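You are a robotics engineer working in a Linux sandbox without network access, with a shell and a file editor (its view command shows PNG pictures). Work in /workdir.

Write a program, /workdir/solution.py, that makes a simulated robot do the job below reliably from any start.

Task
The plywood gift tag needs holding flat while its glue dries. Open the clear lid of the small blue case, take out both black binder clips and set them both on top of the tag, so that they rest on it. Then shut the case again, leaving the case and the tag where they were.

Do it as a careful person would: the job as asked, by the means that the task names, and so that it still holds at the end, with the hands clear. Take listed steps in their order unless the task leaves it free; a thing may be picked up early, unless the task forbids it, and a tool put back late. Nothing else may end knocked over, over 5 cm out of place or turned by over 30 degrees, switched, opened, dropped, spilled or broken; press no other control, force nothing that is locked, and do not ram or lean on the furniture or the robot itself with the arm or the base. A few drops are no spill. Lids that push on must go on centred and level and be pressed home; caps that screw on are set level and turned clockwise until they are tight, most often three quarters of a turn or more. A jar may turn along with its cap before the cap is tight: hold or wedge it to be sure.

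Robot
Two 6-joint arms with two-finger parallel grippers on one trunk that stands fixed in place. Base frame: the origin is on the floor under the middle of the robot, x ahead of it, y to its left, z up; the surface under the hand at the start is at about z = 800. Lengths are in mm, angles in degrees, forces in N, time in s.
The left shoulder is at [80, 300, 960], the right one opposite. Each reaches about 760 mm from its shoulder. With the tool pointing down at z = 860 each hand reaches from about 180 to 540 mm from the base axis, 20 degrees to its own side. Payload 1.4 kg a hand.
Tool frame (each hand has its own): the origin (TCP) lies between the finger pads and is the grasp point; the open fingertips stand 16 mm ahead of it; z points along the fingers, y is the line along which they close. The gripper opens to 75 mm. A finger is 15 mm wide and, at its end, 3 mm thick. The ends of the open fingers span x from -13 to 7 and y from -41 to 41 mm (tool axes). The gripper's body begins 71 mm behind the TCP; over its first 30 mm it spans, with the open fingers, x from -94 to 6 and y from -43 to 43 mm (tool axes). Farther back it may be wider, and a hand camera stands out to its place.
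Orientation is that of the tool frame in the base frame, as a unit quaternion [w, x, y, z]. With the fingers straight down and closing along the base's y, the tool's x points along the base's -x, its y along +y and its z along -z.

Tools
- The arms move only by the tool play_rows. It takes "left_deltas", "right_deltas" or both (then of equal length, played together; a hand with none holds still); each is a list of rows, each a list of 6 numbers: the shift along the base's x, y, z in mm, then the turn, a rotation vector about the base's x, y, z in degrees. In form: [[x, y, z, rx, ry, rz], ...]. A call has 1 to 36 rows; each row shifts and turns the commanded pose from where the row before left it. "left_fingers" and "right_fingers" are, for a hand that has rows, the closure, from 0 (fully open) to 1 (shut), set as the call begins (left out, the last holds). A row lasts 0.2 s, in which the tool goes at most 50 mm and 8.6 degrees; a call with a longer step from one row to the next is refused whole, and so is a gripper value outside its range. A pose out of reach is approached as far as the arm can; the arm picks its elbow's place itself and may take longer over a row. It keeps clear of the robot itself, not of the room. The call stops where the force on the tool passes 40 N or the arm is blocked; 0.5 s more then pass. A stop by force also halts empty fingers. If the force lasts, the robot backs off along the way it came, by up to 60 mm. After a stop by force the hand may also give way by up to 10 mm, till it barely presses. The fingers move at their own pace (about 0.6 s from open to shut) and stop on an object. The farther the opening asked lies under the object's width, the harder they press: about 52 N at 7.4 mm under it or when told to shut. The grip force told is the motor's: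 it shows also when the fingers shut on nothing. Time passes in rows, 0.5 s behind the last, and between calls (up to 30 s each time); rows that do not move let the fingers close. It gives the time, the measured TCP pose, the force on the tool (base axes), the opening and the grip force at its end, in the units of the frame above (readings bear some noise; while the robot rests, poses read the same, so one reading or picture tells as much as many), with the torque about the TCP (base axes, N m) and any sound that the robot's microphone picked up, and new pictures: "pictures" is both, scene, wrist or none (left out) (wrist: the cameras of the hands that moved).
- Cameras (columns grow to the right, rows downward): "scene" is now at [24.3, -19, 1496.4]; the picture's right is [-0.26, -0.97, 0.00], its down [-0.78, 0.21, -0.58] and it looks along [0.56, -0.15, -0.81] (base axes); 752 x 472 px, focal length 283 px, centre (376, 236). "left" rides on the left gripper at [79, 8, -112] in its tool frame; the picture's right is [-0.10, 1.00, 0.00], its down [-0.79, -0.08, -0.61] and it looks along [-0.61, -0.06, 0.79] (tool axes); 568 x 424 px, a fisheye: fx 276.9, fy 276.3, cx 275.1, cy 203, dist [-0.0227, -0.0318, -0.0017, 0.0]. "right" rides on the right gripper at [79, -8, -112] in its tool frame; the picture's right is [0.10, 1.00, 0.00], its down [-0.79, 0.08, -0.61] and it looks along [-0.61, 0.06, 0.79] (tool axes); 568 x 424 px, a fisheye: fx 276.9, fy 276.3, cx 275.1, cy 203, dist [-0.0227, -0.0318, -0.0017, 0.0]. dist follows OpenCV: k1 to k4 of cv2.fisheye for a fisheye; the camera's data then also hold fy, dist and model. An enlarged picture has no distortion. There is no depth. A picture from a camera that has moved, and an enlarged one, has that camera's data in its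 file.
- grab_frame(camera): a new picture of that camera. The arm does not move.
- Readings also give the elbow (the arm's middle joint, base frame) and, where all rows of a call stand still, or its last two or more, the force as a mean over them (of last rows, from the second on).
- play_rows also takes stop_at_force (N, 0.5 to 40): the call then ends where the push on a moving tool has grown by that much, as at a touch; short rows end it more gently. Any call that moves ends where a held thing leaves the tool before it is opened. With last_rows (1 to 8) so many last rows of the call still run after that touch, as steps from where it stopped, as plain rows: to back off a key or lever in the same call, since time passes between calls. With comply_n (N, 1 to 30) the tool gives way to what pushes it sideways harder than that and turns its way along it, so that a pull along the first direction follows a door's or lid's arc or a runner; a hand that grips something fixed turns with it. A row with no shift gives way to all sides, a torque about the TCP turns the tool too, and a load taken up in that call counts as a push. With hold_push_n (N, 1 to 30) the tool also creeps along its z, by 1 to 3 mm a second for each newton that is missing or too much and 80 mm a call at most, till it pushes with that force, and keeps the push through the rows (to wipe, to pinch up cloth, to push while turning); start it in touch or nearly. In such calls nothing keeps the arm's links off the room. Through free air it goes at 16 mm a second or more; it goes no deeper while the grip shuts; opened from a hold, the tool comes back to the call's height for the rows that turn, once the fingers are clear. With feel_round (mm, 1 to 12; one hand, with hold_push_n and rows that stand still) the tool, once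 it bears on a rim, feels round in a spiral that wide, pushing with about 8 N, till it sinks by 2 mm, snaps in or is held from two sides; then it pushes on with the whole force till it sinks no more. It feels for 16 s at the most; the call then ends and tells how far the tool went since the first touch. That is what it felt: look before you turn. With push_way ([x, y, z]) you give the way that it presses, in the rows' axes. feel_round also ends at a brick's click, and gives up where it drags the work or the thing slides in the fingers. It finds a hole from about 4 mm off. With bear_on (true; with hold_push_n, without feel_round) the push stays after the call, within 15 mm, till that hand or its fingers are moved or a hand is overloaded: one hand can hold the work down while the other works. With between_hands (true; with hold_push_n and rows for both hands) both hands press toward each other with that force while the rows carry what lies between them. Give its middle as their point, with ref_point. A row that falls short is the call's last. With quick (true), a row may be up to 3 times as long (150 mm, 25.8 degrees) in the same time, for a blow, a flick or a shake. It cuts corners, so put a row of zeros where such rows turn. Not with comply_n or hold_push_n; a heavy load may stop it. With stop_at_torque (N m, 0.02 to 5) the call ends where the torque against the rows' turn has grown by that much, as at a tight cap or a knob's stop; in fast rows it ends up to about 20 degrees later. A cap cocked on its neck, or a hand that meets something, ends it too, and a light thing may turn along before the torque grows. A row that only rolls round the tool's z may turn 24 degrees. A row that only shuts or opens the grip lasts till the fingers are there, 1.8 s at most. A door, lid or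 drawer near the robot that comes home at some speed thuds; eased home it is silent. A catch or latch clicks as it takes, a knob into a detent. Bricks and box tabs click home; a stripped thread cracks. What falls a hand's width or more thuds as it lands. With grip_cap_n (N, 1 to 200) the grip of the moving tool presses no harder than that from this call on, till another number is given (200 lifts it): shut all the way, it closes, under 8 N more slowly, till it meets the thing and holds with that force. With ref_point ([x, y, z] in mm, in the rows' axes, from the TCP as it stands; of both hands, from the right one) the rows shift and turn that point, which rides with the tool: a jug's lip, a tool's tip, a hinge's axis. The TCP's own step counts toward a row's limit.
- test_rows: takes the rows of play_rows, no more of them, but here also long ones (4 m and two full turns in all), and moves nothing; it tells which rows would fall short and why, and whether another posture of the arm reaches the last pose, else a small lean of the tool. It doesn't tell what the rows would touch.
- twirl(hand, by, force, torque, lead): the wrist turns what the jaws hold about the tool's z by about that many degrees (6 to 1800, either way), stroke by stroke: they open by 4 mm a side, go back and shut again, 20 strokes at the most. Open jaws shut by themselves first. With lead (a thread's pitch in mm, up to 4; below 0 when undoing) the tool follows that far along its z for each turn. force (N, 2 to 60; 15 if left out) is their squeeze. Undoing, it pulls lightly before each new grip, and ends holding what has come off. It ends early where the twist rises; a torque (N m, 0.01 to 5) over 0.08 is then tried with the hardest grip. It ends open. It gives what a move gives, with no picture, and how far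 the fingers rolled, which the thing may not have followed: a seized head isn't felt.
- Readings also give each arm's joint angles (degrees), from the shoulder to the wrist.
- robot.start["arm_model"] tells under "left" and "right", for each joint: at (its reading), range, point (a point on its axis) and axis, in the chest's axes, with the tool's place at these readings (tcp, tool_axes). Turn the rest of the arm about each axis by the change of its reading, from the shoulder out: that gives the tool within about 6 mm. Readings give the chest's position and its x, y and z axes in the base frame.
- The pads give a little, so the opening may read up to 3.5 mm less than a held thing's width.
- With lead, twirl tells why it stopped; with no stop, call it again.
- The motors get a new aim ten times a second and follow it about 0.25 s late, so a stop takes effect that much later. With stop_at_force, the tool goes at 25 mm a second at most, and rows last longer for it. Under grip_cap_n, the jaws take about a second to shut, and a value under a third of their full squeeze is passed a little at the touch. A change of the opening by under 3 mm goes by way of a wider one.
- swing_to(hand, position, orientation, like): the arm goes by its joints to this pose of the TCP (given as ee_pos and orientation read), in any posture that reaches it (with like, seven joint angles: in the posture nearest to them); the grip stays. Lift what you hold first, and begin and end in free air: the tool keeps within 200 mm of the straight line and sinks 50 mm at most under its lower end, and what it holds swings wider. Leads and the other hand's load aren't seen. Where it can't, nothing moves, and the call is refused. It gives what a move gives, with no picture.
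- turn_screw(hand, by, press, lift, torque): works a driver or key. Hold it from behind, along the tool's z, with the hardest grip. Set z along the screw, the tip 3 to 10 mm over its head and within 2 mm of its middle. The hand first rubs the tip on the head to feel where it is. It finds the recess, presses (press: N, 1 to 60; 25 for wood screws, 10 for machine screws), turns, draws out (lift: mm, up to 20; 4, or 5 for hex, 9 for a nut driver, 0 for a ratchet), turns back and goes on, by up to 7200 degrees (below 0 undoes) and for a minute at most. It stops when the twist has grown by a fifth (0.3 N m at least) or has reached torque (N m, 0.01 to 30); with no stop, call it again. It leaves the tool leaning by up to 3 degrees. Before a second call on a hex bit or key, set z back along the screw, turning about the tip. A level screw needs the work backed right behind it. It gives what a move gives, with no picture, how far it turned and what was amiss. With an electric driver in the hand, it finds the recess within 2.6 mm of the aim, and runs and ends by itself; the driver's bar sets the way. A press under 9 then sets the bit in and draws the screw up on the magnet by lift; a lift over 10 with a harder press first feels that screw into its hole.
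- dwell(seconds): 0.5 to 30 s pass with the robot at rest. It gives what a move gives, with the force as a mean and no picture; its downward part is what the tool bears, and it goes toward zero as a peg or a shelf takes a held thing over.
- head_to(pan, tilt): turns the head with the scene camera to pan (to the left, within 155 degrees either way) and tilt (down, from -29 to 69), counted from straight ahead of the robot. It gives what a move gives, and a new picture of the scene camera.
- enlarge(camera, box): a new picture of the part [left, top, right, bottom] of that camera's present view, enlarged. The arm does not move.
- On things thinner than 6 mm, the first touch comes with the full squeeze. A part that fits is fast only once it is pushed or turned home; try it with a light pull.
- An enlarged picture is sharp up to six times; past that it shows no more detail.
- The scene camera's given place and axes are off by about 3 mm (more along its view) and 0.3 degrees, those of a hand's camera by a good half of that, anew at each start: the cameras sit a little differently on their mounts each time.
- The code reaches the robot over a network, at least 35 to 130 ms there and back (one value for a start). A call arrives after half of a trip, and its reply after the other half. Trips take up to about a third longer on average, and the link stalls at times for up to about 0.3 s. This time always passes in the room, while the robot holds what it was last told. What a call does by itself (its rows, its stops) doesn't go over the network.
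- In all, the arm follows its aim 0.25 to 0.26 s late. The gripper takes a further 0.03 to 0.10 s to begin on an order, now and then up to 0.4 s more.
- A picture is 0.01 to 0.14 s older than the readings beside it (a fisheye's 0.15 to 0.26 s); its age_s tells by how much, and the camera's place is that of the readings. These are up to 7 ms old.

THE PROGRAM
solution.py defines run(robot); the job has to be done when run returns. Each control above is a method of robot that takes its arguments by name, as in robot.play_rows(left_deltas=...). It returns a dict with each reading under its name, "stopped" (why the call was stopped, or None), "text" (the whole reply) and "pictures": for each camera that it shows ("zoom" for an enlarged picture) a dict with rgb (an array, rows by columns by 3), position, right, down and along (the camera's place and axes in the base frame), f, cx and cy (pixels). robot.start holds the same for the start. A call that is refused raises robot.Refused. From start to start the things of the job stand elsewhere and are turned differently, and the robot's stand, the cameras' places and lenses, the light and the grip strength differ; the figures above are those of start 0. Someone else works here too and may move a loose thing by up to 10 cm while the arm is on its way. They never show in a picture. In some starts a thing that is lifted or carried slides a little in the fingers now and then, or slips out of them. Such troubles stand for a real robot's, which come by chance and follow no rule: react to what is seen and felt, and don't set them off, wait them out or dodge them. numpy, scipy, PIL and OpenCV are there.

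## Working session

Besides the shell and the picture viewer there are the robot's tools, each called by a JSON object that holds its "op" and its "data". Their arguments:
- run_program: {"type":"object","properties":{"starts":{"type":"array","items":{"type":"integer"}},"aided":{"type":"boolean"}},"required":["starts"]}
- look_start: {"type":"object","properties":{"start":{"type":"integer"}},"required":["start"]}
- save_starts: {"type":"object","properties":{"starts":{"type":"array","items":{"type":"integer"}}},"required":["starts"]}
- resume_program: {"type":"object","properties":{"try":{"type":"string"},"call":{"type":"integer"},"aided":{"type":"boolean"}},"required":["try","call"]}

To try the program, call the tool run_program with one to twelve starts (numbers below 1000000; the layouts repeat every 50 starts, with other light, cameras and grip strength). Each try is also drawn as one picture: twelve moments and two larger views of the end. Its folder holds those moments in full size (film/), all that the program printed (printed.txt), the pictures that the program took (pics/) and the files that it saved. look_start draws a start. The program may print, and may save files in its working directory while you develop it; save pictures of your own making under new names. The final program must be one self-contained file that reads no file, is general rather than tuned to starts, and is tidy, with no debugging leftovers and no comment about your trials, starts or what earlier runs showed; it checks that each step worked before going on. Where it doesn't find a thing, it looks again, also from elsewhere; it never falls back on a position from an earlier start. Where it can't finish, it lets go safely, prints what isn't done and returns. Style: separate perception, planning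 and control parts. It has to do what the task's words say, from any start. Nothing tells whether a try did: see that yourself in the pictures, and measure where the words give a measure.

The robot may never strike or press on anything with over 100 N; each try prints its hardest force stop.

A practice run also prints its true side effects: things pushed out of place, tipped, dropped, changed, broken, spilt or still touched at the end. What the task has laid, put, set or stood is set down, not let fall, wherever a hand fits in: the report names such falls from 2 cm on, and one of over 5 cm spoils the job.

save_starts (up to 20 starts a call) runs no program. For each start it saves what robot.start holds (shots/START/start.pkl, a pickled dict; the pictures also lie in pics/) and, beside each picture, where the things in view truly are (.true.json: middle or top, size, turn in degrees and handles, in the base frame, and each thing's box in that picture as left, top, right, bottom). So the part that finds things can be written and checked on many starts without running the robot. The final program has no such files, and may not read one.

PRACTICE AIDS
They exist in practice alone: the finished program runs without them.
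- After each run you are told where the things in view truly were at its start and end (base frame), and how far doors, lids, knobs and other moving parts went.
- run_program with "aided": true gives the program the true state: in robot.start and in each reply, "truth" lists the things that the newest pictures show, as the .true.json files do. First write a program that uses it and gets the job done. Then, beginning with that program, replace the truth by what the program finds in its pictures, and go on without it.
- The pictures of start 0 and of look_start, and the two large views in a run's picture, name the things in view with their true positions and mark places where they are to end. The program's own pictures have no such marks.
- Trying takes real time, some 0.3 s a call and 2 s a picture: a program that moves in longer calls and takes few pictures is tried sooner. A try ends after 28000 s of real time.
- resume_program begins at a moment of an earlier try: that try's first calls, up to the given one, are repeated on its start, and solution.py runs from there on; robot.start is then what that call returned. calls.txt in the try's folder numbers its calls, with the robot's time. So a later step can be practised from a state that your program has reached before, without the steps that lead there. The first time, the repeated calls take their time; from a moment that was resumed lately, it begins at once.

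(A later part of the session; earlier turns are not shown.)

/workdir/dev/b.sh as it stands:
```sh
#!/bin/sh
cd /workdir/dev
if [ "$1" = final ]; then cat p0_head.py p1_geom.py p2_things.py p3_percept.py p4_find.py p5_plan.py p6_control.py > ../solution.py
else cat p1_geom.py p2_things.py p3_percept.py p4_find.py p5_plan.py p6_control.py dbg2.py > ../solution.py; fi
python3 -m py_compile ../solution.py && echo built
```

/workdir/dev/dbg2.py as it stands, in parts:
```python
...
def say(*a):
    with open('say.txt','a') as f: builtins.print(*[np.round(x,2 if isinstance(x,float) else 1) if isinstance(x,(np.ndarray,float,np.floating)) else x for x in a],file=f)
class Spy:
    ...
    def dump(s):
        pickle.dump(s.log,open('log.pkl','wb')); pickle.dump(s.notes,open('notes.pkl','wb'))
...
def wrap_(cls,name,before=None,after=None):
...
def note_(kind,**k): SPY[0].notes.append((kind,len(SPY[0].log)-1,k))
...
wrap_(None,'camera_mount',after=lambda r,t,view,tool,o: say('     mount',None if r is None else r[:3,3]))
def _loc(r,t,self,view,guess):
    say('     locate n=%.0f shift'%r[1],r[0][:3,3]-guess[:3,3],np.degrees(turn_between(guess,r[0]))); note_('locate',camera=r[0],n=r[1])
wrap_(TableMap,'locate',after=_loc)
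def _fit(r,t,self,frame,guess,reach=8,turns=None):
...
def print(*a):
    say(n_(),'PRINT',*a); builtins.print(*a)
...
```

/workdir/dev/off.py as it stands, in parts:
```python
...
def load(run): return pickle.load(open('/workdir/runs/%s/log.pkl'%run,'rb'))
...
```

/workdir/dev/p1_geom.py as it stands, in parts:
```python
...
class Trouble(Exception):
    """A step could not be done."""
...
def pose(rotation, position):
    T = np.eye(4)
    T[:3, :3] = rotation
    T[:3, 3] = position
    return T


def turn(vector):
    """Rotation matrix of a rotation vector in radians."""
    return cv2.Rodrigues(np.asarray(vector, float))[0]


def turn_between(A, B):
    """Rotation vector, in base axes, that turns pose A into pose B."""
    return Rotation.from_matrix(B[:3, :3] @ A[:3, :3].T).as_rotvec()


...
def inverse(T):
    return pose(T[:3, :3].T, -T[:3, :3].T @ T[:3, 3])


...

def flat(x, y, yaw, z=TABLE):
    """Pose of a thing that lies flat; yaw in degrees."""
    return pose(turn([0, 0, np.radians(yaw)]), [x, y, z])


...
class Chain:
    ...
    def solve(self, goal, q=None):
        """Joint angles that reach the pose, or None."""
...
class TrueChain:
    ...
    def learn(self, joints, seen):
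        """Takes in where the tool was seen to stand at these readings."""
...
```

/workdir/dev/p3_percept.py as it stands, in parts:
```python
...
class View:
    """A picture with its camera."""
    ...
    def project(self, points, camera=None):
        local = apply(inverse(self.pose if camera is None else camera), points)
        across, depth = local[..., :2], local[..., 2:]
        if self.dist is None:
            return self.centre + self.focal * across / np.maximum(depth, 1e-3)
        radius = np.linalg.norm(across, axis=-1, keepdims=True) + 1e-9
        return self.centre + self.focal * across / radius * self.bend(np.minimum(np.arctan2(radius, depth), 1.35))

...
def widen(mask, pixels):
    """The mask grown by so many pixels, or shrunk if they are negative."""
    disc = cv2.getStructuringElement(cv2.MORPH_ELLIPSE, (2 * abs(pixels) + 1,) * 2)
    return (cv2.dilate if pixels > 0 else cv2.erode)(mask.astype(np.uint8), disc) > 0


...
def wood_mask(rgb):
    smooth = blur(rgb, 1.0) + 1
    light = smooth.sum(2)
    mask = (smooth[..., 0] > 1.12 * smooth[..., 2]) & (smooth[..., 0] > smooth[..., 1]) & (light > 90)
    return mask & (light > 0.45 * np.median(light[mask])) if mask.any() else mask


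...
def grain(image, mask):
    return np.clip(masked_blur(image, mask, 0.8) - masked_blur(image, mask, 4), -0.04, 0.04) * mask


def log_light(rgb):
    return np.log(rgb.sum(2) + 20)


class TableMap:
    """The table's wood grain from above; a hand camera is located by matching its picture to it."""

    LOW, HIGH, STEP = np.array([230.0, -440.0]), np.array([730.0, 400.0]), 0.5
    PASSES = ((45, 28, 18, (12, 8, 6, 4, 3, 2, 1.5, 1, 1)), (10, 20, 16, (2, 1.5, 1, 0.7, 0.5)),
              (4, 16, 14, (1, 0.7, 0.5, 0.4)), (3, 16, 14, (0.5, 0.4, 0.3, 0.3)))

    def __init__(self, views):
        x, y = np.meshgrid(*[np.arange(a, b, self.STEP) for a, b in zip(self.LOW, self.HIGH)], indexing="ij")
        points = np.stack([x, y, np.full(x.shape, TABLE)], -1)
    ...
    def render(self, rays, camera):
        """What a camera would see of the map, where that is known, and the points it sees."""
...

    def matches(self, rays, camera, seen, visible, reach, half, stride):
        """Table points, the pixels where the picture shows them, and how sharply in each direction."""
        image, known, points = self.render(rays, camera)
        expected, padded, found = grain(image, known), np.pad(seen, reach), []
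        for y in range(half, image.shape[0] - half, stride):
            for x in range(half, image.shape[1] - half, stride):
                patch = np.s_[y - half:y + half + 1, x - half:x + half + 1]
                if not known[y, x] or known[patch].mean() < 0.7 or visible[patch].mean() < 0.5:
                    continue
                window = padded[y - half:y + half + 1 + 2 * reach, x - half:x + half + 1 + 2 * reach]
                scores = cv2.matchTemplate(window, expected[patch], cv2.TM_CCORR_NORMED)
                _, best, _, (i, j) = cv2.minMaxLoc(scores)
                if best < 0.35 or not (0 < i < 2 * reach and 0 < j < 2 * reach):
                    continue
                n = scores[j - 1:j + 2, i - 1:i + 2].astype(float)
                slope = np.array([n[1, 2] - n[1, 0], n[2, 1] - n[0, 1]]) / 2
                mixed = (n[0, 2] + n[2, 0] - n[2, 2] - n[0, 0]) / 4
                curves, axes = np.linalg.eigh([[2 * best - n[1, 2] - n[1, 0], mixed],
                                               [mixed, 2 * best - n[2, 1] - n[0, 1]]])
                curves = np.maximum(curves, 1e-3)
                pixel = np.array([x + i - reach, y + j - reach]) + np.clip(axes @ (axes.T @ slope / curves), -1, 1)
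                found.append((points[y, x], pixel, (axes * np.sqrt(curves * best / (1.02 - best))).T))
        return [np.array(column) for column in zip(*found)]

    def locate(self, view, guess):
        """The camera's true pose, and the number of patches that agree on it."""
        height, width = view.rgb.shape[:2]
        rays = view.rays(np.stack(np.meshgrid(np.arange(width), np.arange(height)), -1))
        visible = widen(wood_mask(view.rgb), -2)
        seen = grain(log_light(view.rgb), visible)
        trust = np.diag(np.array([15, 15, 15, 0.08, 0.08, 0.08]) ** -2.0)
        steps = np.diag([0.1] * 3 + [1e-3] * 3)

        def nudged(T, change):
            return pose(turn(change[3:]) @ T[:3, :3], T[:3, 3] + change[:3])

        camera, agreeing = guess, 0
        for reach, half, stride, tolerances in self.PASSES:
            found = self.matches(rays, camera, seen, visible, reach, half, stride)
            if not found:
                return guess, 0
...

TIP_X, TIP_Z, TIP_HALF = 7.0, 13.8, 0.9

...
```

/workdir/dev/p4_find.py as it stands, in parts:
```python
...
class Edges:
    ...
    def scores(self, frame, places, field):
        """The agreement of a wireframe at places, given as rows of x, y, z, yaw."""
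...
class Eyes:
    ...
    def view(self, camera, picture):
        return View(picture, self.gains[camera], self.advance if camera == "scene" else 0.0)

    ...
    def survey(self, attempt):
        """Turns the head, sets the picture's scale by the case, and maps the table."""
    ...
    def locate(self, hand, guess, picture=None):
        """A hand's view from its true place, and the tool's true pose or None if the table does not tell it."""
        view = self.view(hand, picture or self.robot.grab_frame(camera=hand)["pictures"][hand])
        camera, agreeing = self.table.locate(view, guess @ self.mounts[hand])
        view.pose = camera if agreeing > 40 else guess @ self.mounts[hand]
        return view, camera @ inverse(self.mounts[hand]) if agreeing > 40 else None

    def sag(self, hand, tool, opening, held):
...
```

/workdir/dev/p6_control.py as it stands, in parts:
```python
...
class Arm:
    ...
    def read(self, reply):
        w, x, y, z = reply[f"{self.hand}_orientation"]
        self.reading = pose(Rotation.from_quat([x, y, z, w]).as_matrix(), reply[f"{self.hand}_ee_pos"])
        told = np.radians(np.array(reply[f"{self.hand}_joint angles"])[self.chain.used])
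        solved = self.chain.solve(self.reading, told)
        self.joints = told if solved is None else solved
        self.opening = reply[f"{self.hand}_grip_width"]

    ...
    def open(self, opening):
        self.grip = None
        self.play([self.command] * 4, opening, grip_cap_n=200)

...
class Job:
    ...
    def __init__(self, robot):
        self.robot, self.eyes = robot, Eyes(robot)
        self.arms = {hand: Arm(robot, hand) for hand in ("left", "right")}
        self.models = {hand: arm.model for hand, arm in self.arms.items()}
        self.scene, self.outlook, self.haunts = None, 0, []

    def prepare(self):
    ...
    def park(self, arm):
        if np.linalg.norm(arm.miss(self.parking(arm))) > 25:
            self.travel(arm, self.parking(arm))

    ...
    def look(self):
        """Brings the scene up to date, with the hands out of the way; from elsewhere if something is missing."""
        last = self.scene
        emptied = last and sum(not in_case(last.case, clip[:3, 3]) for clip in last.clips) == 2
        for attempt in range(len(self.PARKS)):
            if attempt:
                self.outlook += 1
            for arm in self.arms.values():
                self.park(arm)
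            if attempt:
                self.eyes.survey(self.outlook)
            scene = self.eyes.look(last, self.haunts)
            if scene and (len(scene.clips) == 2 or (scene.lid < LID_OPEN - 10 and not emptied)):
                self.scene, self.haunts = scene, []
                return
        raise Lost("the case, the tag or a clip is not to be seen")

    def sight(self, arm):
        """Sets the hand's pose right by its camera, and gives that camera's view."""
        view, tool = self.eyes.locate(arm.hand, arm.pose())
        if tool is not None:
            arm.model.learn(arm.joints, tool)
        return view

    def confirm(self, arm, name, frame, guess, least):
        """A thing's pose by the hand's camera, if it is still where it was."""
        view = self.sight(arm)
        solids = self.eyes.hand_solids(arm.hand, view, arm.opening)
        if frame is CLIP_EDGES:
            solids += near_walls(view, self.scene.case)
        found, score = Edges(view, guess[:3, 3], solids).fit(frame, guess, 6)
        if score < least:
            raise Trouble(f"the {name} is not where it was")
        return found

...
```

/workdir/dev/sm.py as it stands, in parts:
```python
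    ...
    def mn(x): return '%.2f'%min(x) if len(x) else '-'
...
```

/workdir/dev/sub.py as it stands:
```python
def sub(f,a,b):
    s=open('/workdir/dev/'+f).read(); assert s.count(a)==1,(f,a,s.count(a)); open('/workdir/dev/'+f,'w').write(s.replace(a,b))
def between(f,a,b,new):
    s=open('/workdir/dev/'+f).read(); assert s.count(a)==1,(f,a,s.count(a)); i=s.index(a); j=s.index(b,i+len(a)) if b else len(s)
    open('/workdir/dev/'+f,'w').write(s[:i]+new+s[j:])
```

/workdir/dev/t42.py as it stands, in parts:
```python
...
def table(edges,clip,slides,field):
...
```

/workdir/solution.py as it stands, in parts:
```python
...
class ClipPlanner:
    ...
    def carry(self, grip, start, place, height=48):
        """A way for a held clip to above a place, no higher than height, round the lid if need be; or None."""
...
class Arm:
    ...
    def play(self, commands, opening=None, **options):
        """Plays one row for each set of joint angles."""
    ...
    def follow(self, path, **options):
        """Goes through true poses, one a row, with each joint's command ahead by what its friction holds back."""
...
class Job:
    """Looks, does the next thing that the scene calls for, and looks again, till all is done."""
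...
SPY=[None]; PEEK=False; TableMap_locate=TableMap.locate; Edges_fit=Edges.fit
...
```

View /workdir/m.png

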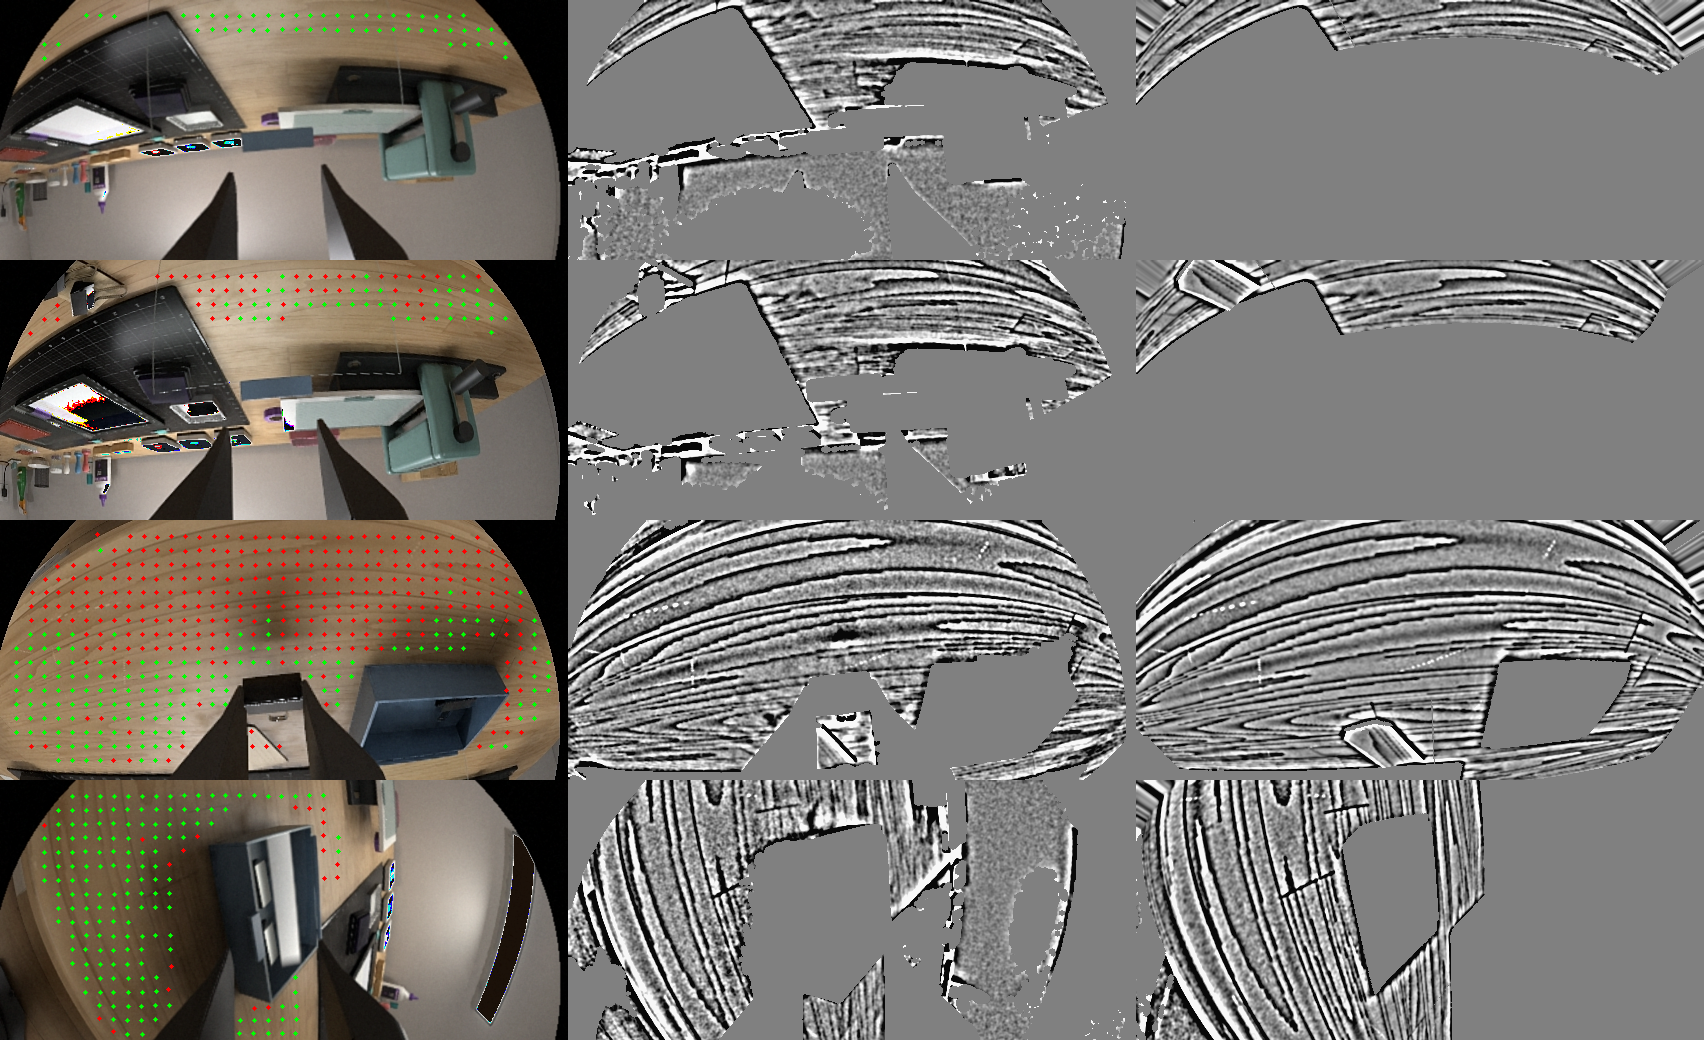

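```bash
cd /workdir/dev; cp p3_percept.py /tmp/p3_old.py; python3 - <<'E'
exec(open('sub.py').read())
between('p3_percept.py','    def matches(self, rays','TIP_X, TIP_Z','''    def matches(self, rays, camera, seen, visible, reach, half, stride):
        """For patches of the map: the table point, the pixel where the picture shows it, and how sharply each way."""
        image, known, points = self.render(rays, camera)
        expected, padded, found = grain(image, known), np.pad(seen, reach), []
        for y in range(half, image.shape[0] - half, stride):
            for x in range(half, image.shape[1] - half, stride):
                patch = np.s_[y - half:y + half + 1, x - half:x + half + 1]
                if known[y, x] and known[patch].mean() >= 0.7 and visible[patch].mean() >= 0.5:
                    window = padded[y - half:y + half + 1 + 2 * reach, x - half:x + half + 1 + 2 * reach]
                    offset, sharpness = peak(cv2.matchTemplate(window, expected[patch], cv2.TM_CCORR_NORMED))
                    found.append((points[y, x], offset + (x - reach, y - reach), sharpness))
        return [np.array(column) for column in zip(*found)]

    def align(self, view, guess, camera):
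        """The camera's pose, sought from a pose near the guess; how many patches agree on it, and how many there are."""
        height, width = view.rgb.shape[:2]
        rays = view.rays(np.stack(np.meshgrid(np.arange(width), np.arange(height)), -1))
        visible = widen(wood_mask(view.rgb), -2)
        seen = grain(log_light(view.rgb), visible)
        trust = np.diag(np.array([15, 15, 15, 0.08, 0.08, 0.08]) ** -2.0)
        steps = np.diag([0.1] * 3 + [1e-3] * 3)
        for reach, half, stride, tolerances in self.PASSES:
            found = self.matches(rays, camera, seen, visible, reach, half, stride)
            if not found:
                return guess, 0, 0
            points, pixels, sharpness = found
            for tolerance in tolerances:
                now = view.project(points, camera)
                J = np.stack([(view.project(points, nudged(camera, s)) - now) / s.sum() for s in steps], -1)
                J = sharpness @ J / tolerance
                miss = np.einsum("nij,nj->ni", sharpness, pixels - now) / tolerance
                weights = (1 + (miss ** 2).sum(1)) ** -2 * sharpness.any((1, 2))
                back = np.r_[guess[:3, 3] - camera[:3, 3], turn_between(camera, guess)]
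                camera = nudged(camera, np.linalg.solve(np.einsum("n,nik,nil->kl", weights, J, J) + trust,
                                                        np.einsum("n,nik,ni->k", weights, J, miss) + trust @ back))
        return camera, weights.sum(), len(weights)

    def locate(self, view, guess):
        """The camera's true pose, sought from several sides if the guess is far off; or None."""
        for change in (np.zeros(3), *(0.07 * np.eye(3)), *(-0.07 * np.eye(3))):
            camera, agreeing, patches = self.align(view, guess, nudged(guess, np.r_[0, 0, 0, change]))
            if agreeing > max(25, 0.45 * patches):
                return camera
        return None


''')
sub('p3_percept.py','''class TableMap:
''','''def peak(scores):
    """Where a match's scores peak, and how sharply in each direction: not at all if the match is poor."""
    _, best, _, (i, j) = cv2.minMaxLoc(scores)
    if best < 0.35 or not (0 < i < len(scores) - 1 and 0 < j < len(scores) - 1):
        return np.zeros(2), np.zeros((2, 2))
    n = scores[j - 1:j + 2, i - 1:i + 2].astype(float)
    slope = np.array([n[1, 2] - n[1, 0], n[2, 1] - n[0, 1]]) / 2
    mixed = (n[0, 2] + n[2, 0] - n[2, 2] - n[0, 0]) / 4
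    curves, axes = np.linalg.eigh([[2 * best - n[1, 2] - n[1, 0], mixed], [mixed, 2 * best - n[2, 1] - n[0, 1]]])
    curves = np.maximum(curves, 1e-3)
    return (i, j) + np.clip(axes @ (axes.T @ slope / curves), -1, 1), (axes * np.sqrt(curves * best / (1.02 - best))).T


class TableMap:
''')
sub('p1_geom.py','''def flat(x, y''','''def nudged(T, change):
    """The pose shifted by the first three values and turned by the last three."""
    return pose(turn(change[3:]) @ T[:3, :3], T[:3, 3] + change[:3])


def flat(x, y''')
E
cat > t55.py <<'E'
exec(open('off.py').read())
from multiprocessing import Pool
cv2.setNumThreads(1)
def one(f):
    T=TableMap.__new__(TableMap); T.image,T.known,C=pickle.load(open(f,'rb')); out=[]; rng=np.random.default_rng(len(C))
    for run,i,h,p,g,guess,cam,n in C:
        v=View(p,g)
        d=rng.normal(size=3); d*=np.radians(rng.uniform(6,11))/np.linalg.norm(d)
        for kind,G in (('good',cam),('far',nudged(cam,np.r_[rng.normal(size=3)*10,d]))):
            c,a,m=T.align(v,G,G); out.append((kind,run,i,a,m,np.linalg.norm(c[:3,3]-cam[:3,3])))
    return out
with Pool(2) as p: R=sum(p.map(one,sorted(glob.glob('/tmp/loc/*.pkl'))),[])
pickle.dump(R,open('/tmp/r55.pkl','wb'))
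f=lambda r:'%s %s #%d %.0f/%d=%.2f err %.1f'%(r[0],r[1],r[2],r[3],r[4],r[3]/max(r[4],1),r[5])
print(len(R)); print('true, weakest'); [print('  ',f(r)) for r in sorted([r for r in R if r[0]=='good'],key=lambda r:r[3]/max(r[4],1))[:10]]
print('false, strongest'); [print('  ',f(r)) for r in sorted([r for r in R if r[5]>2.5],key=lambda r:-r[3]/max(r[4],1))[:16]]
print('far fails',np.mean([r[5]>2.5 for r in R if r[0]=='far']))
E
time python3 t55.py
```

```text
708
true, weakest
   good 025_start13 #41 136/392=0.35 err 0.1
   good 024_start30 #53 139/386=0.36 err 0.0
   good 024_start30 #50 131/352=0.37 err 0.0
   good 024_start30 #16 125/335=0.37 err 0.0
   good 024_start33 #55 102/269=0.38 err 0.0
   good 025_start13 #16 123/321=0.38 err 0.0
   good 023_start21 #16 118/295=0.40 err 0.0
   good 025_start2 #16 122/304=0.40 err 0.0
   good 025_start2 #51 160/396=0.40 err 0.0
   good 025_start2 #0 149/359=0.42 err 0.1
false, strongest
   far 025_start13 #71 66/358=0.18 err 6.3
   far 023_start16 #94 60/370=0.16 err 4.0
   far 023_start18 #0 54/345=0.16 err 9.8
   far 024_start19 #0 47/313=0.15 err 6.6
   far 025_start13 #41 56/393=0.14 err 13.4
   far 023_start16 #70 58/470=0.12 err 11.1
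   far 024_start19 #58 58/487=0.12 err 7.9
   far 025_start34 #0 49/410=0.12 err 5.6
   far 025_start2 #14 39/369=0.11 err 8.3
   far 024_start30 #43 40/378=0.11 err 12.0
   far 025_start28 #68 49/473=0.10 err 20.2
   far 023_start18 #73 37/364=0.10 err 16.9
   far 023_start21 #16 30/304=0.10 err 9.8
   far 024_start33 #98 14/150=0.09 err 13.7
   far 025_start28 #90 37/387=0.09 err 17.1
   far 025_start2 #78 33/354=0.09 err 19.0
far fails 0.24858757062146894
real	2m29.993s
user	4m37.429s
sys	0m3.688s
```

```bash
cd /workdir/dev; python3 - <<'E'
exec(open('sub.py').read())
sub('p3_percept.py','max(25, 0.45 * patches)','max(22, 0.26 * patches)')
sub('p3_percept.py','''"""The camera's pose, sought from a pose near the guess; how many patches agree on it, and how many there are."""''','''"""The camera's pose, sought from a pose near the guess; how many patches agree on it, and of how many."""''')
sub('p4_find.py','''        camera, agreeing = self.table.locate(view, guess @ self.mounts[hand])
        view.pose = camera if agreeing > 40 else guess @ self.mounts[hand]
        return view, camera @ inverse(self.mounts[hand]) if agreeing > 40 else None
''','''        camera = self.table.locate(view, guess @ self.mounts[hand])
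        view.pose = guess @ self.mounts[hand] if camera is None else camera
        return view, None if camera is None else camera @ inverse(self.mounts[hand])
''')
sub('p6_control.py','''        self.scene, self.outlook, self.haunts = None, 0, []
''','''        self.scene, self.outlook, self.haunts, self.mapped = None, 0, [], True
''')
sub('p6_control.py','''            if attempt:
                self.outlook += 1
            for arm in self.arms.values():
                self.park(arm)
            if attempt:
                self.eyes.survey(self.outlook)
''','''            afresh = attempt > 0 or not self.mapped
            self.outlook += afresh
            for arm in self.arms.values():
                self.park(arm)
            if afresh:
                self.eyes.survey(self.outlook)
                self.mapped = True
''')
sub('p6_control.py','''    def sight(self, arm):
        """Sets the hand's pose right by its camera, and gives that camera's view."""
        view, tool = self.eyes.locate(arm.hand, arm.pose())
        if tool is not None:
            arm.model.learn(arm.joints, tool)
        return view
''','''    def sight(self, arm, needed=False):
        """Sets the hand's pose right by its camera, and gives that camera's view."""
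        view, tool = self.eyes.locate(arm.hand, arm.pose())
        if tool is not None:
            arm.model.learn(arm.joints, tool)
        elif needed:
            self.mapped = False
            raise Trouble(f"the {arm.hand} hand's camera does not tell where it is")
        return view
''')
sub('p6_control.py','''        view = self.sight(arm)
        solids =''','''        view = self.sight(arm, needed=True)
        solids =''')
sub('dbg2.py','''def _loc(r,t,self,view,guess):
    say('     locate n=%.0f shift'%r[1],r[0][:3,3]-guess[:3,3],np.degrees(turn_between(guess,r[0]))); note_('locate',camera=r[0],n=r[1])
wrap_(TableMap,'locate',after=_loc)''','''def _loc(r,t,self,view,guess,start):
    say('     locate n=%.0f share %.2f shift'%(r[1],r[1]/max(r[2],1)),r[0][:3,3]-guess[:3,3],np.degrees(turn_between(guess,r[0]))); note_('locate',camera=r[0],n=r[1])
wrap_(TableMap,'align',after=_loc)''')
sub('sm.py',"""mn(f(r'locate n=(\\d+)')),""","""mn(f(r'locate n=(\\d+)')),mn(f(r'share (\\S+)')),""")
E
cat > t56.py <<'E'
exec(open('off.py').read())
from multiprocessing import Pool
cv2.setNumThreads(1)
def one(f):
    T=TableMap.__new__(TableMap); T.image,T.known,C=pickle.load(open(f,'rb')); out=[]; rng=np.random.default_rng(len(C)+1)
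    for run,i,h,p,g,guess,cam,n in C:
        v=View(p,g)
        d=rng.normal(size=3); d*=np.radians(rng.uniform(6,11))/np.linalg.norm(d)
        for kind,G in (('bare',guess),('far',nudged(cam,np.r_[rng.normal(size=3)*10,d]))):
            c=T.locate(v,G); out.append((kind,run,i,-1 if c is None else round(float(np.linalg.norm(c[:3,3]-cam[:3,3])),1)))
    return out
with Pool(2) as p: R=sum(p.map(one,sorted(glob.glob('/tmp/loc/*.pkl'))),[])
print(len(R),'none',[r for r in R if r[3]<0]); print('off',[r for r in R if r[3]>1.5])
E
time python3 t56.py; ./b.sh
```

```text
708 none [('far', '023_start17', 33, -1), ('far', '023_start18', 33, -1), ('far', '023_start19', 14, -1), ('far', '023_start20', 39, -1), ('far', '023_start22', 34, -1), ('bare', '023_start9', 16, -1), ('bare', '023_start9', 51, -1), ('far', '024_start19', 75, -1), ('far', '024_start24', 16, -1), ('far', '024_start24', 35, -1), ('far', '025_start13', 33, -1), ('far', '025_start2', 16, -1), ('far', '025_start2', 33, -1), ('far', '025_start3', 33, -1), ('far', '025_start8', 16, -1)]
off []
built
real	3m41.033s
user	6m47.940s
sys	0m6.259s
```

```bash
cd /workdir/dev; cat > droptest.py <<'E'

# ---- drop test
_deliver=Job.deliver; DROP=[True]
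def deliver(self,arm,grip,planner,place):
    if DROP[0]:
        DROP[0]=False
        path=planner.carry(grip,arm.pose(),place) or planner.carry(grip,arm.pose(),place,120)
        d=np.array([np.linalg.norm(T[:2,3]-path[0][:2,3]) for T in path])
        want=(12,22,32,42,55,70)[int(abs(self.scene.tag[0,3]*7+self.scene.tag[1,3]*3))%6]
        k=max(1,int(np.argmax(d>=min(want,d.max())))); arm.follow(path[:k+1]); say('DROP at',want,d[k],arm.pose()[:3,3])
        arm.play([arm.command]*3,36); arm.play([arm.command]*4,0)
        for t in SPY[0].grab_frame(camera='scene')['truth']:
            if t['name'] in('binder clip','clip case'): say('   TRUTH',{k:v for k,v in t.items() if k not in('box','size')})
        raise Trouble('test drop')
    return _deliver(self,arm,grip,planner,place)
Job.deliver=deliver
E
./b.sh; cat droptest.py >> ../solution.py
```

```text
built
```

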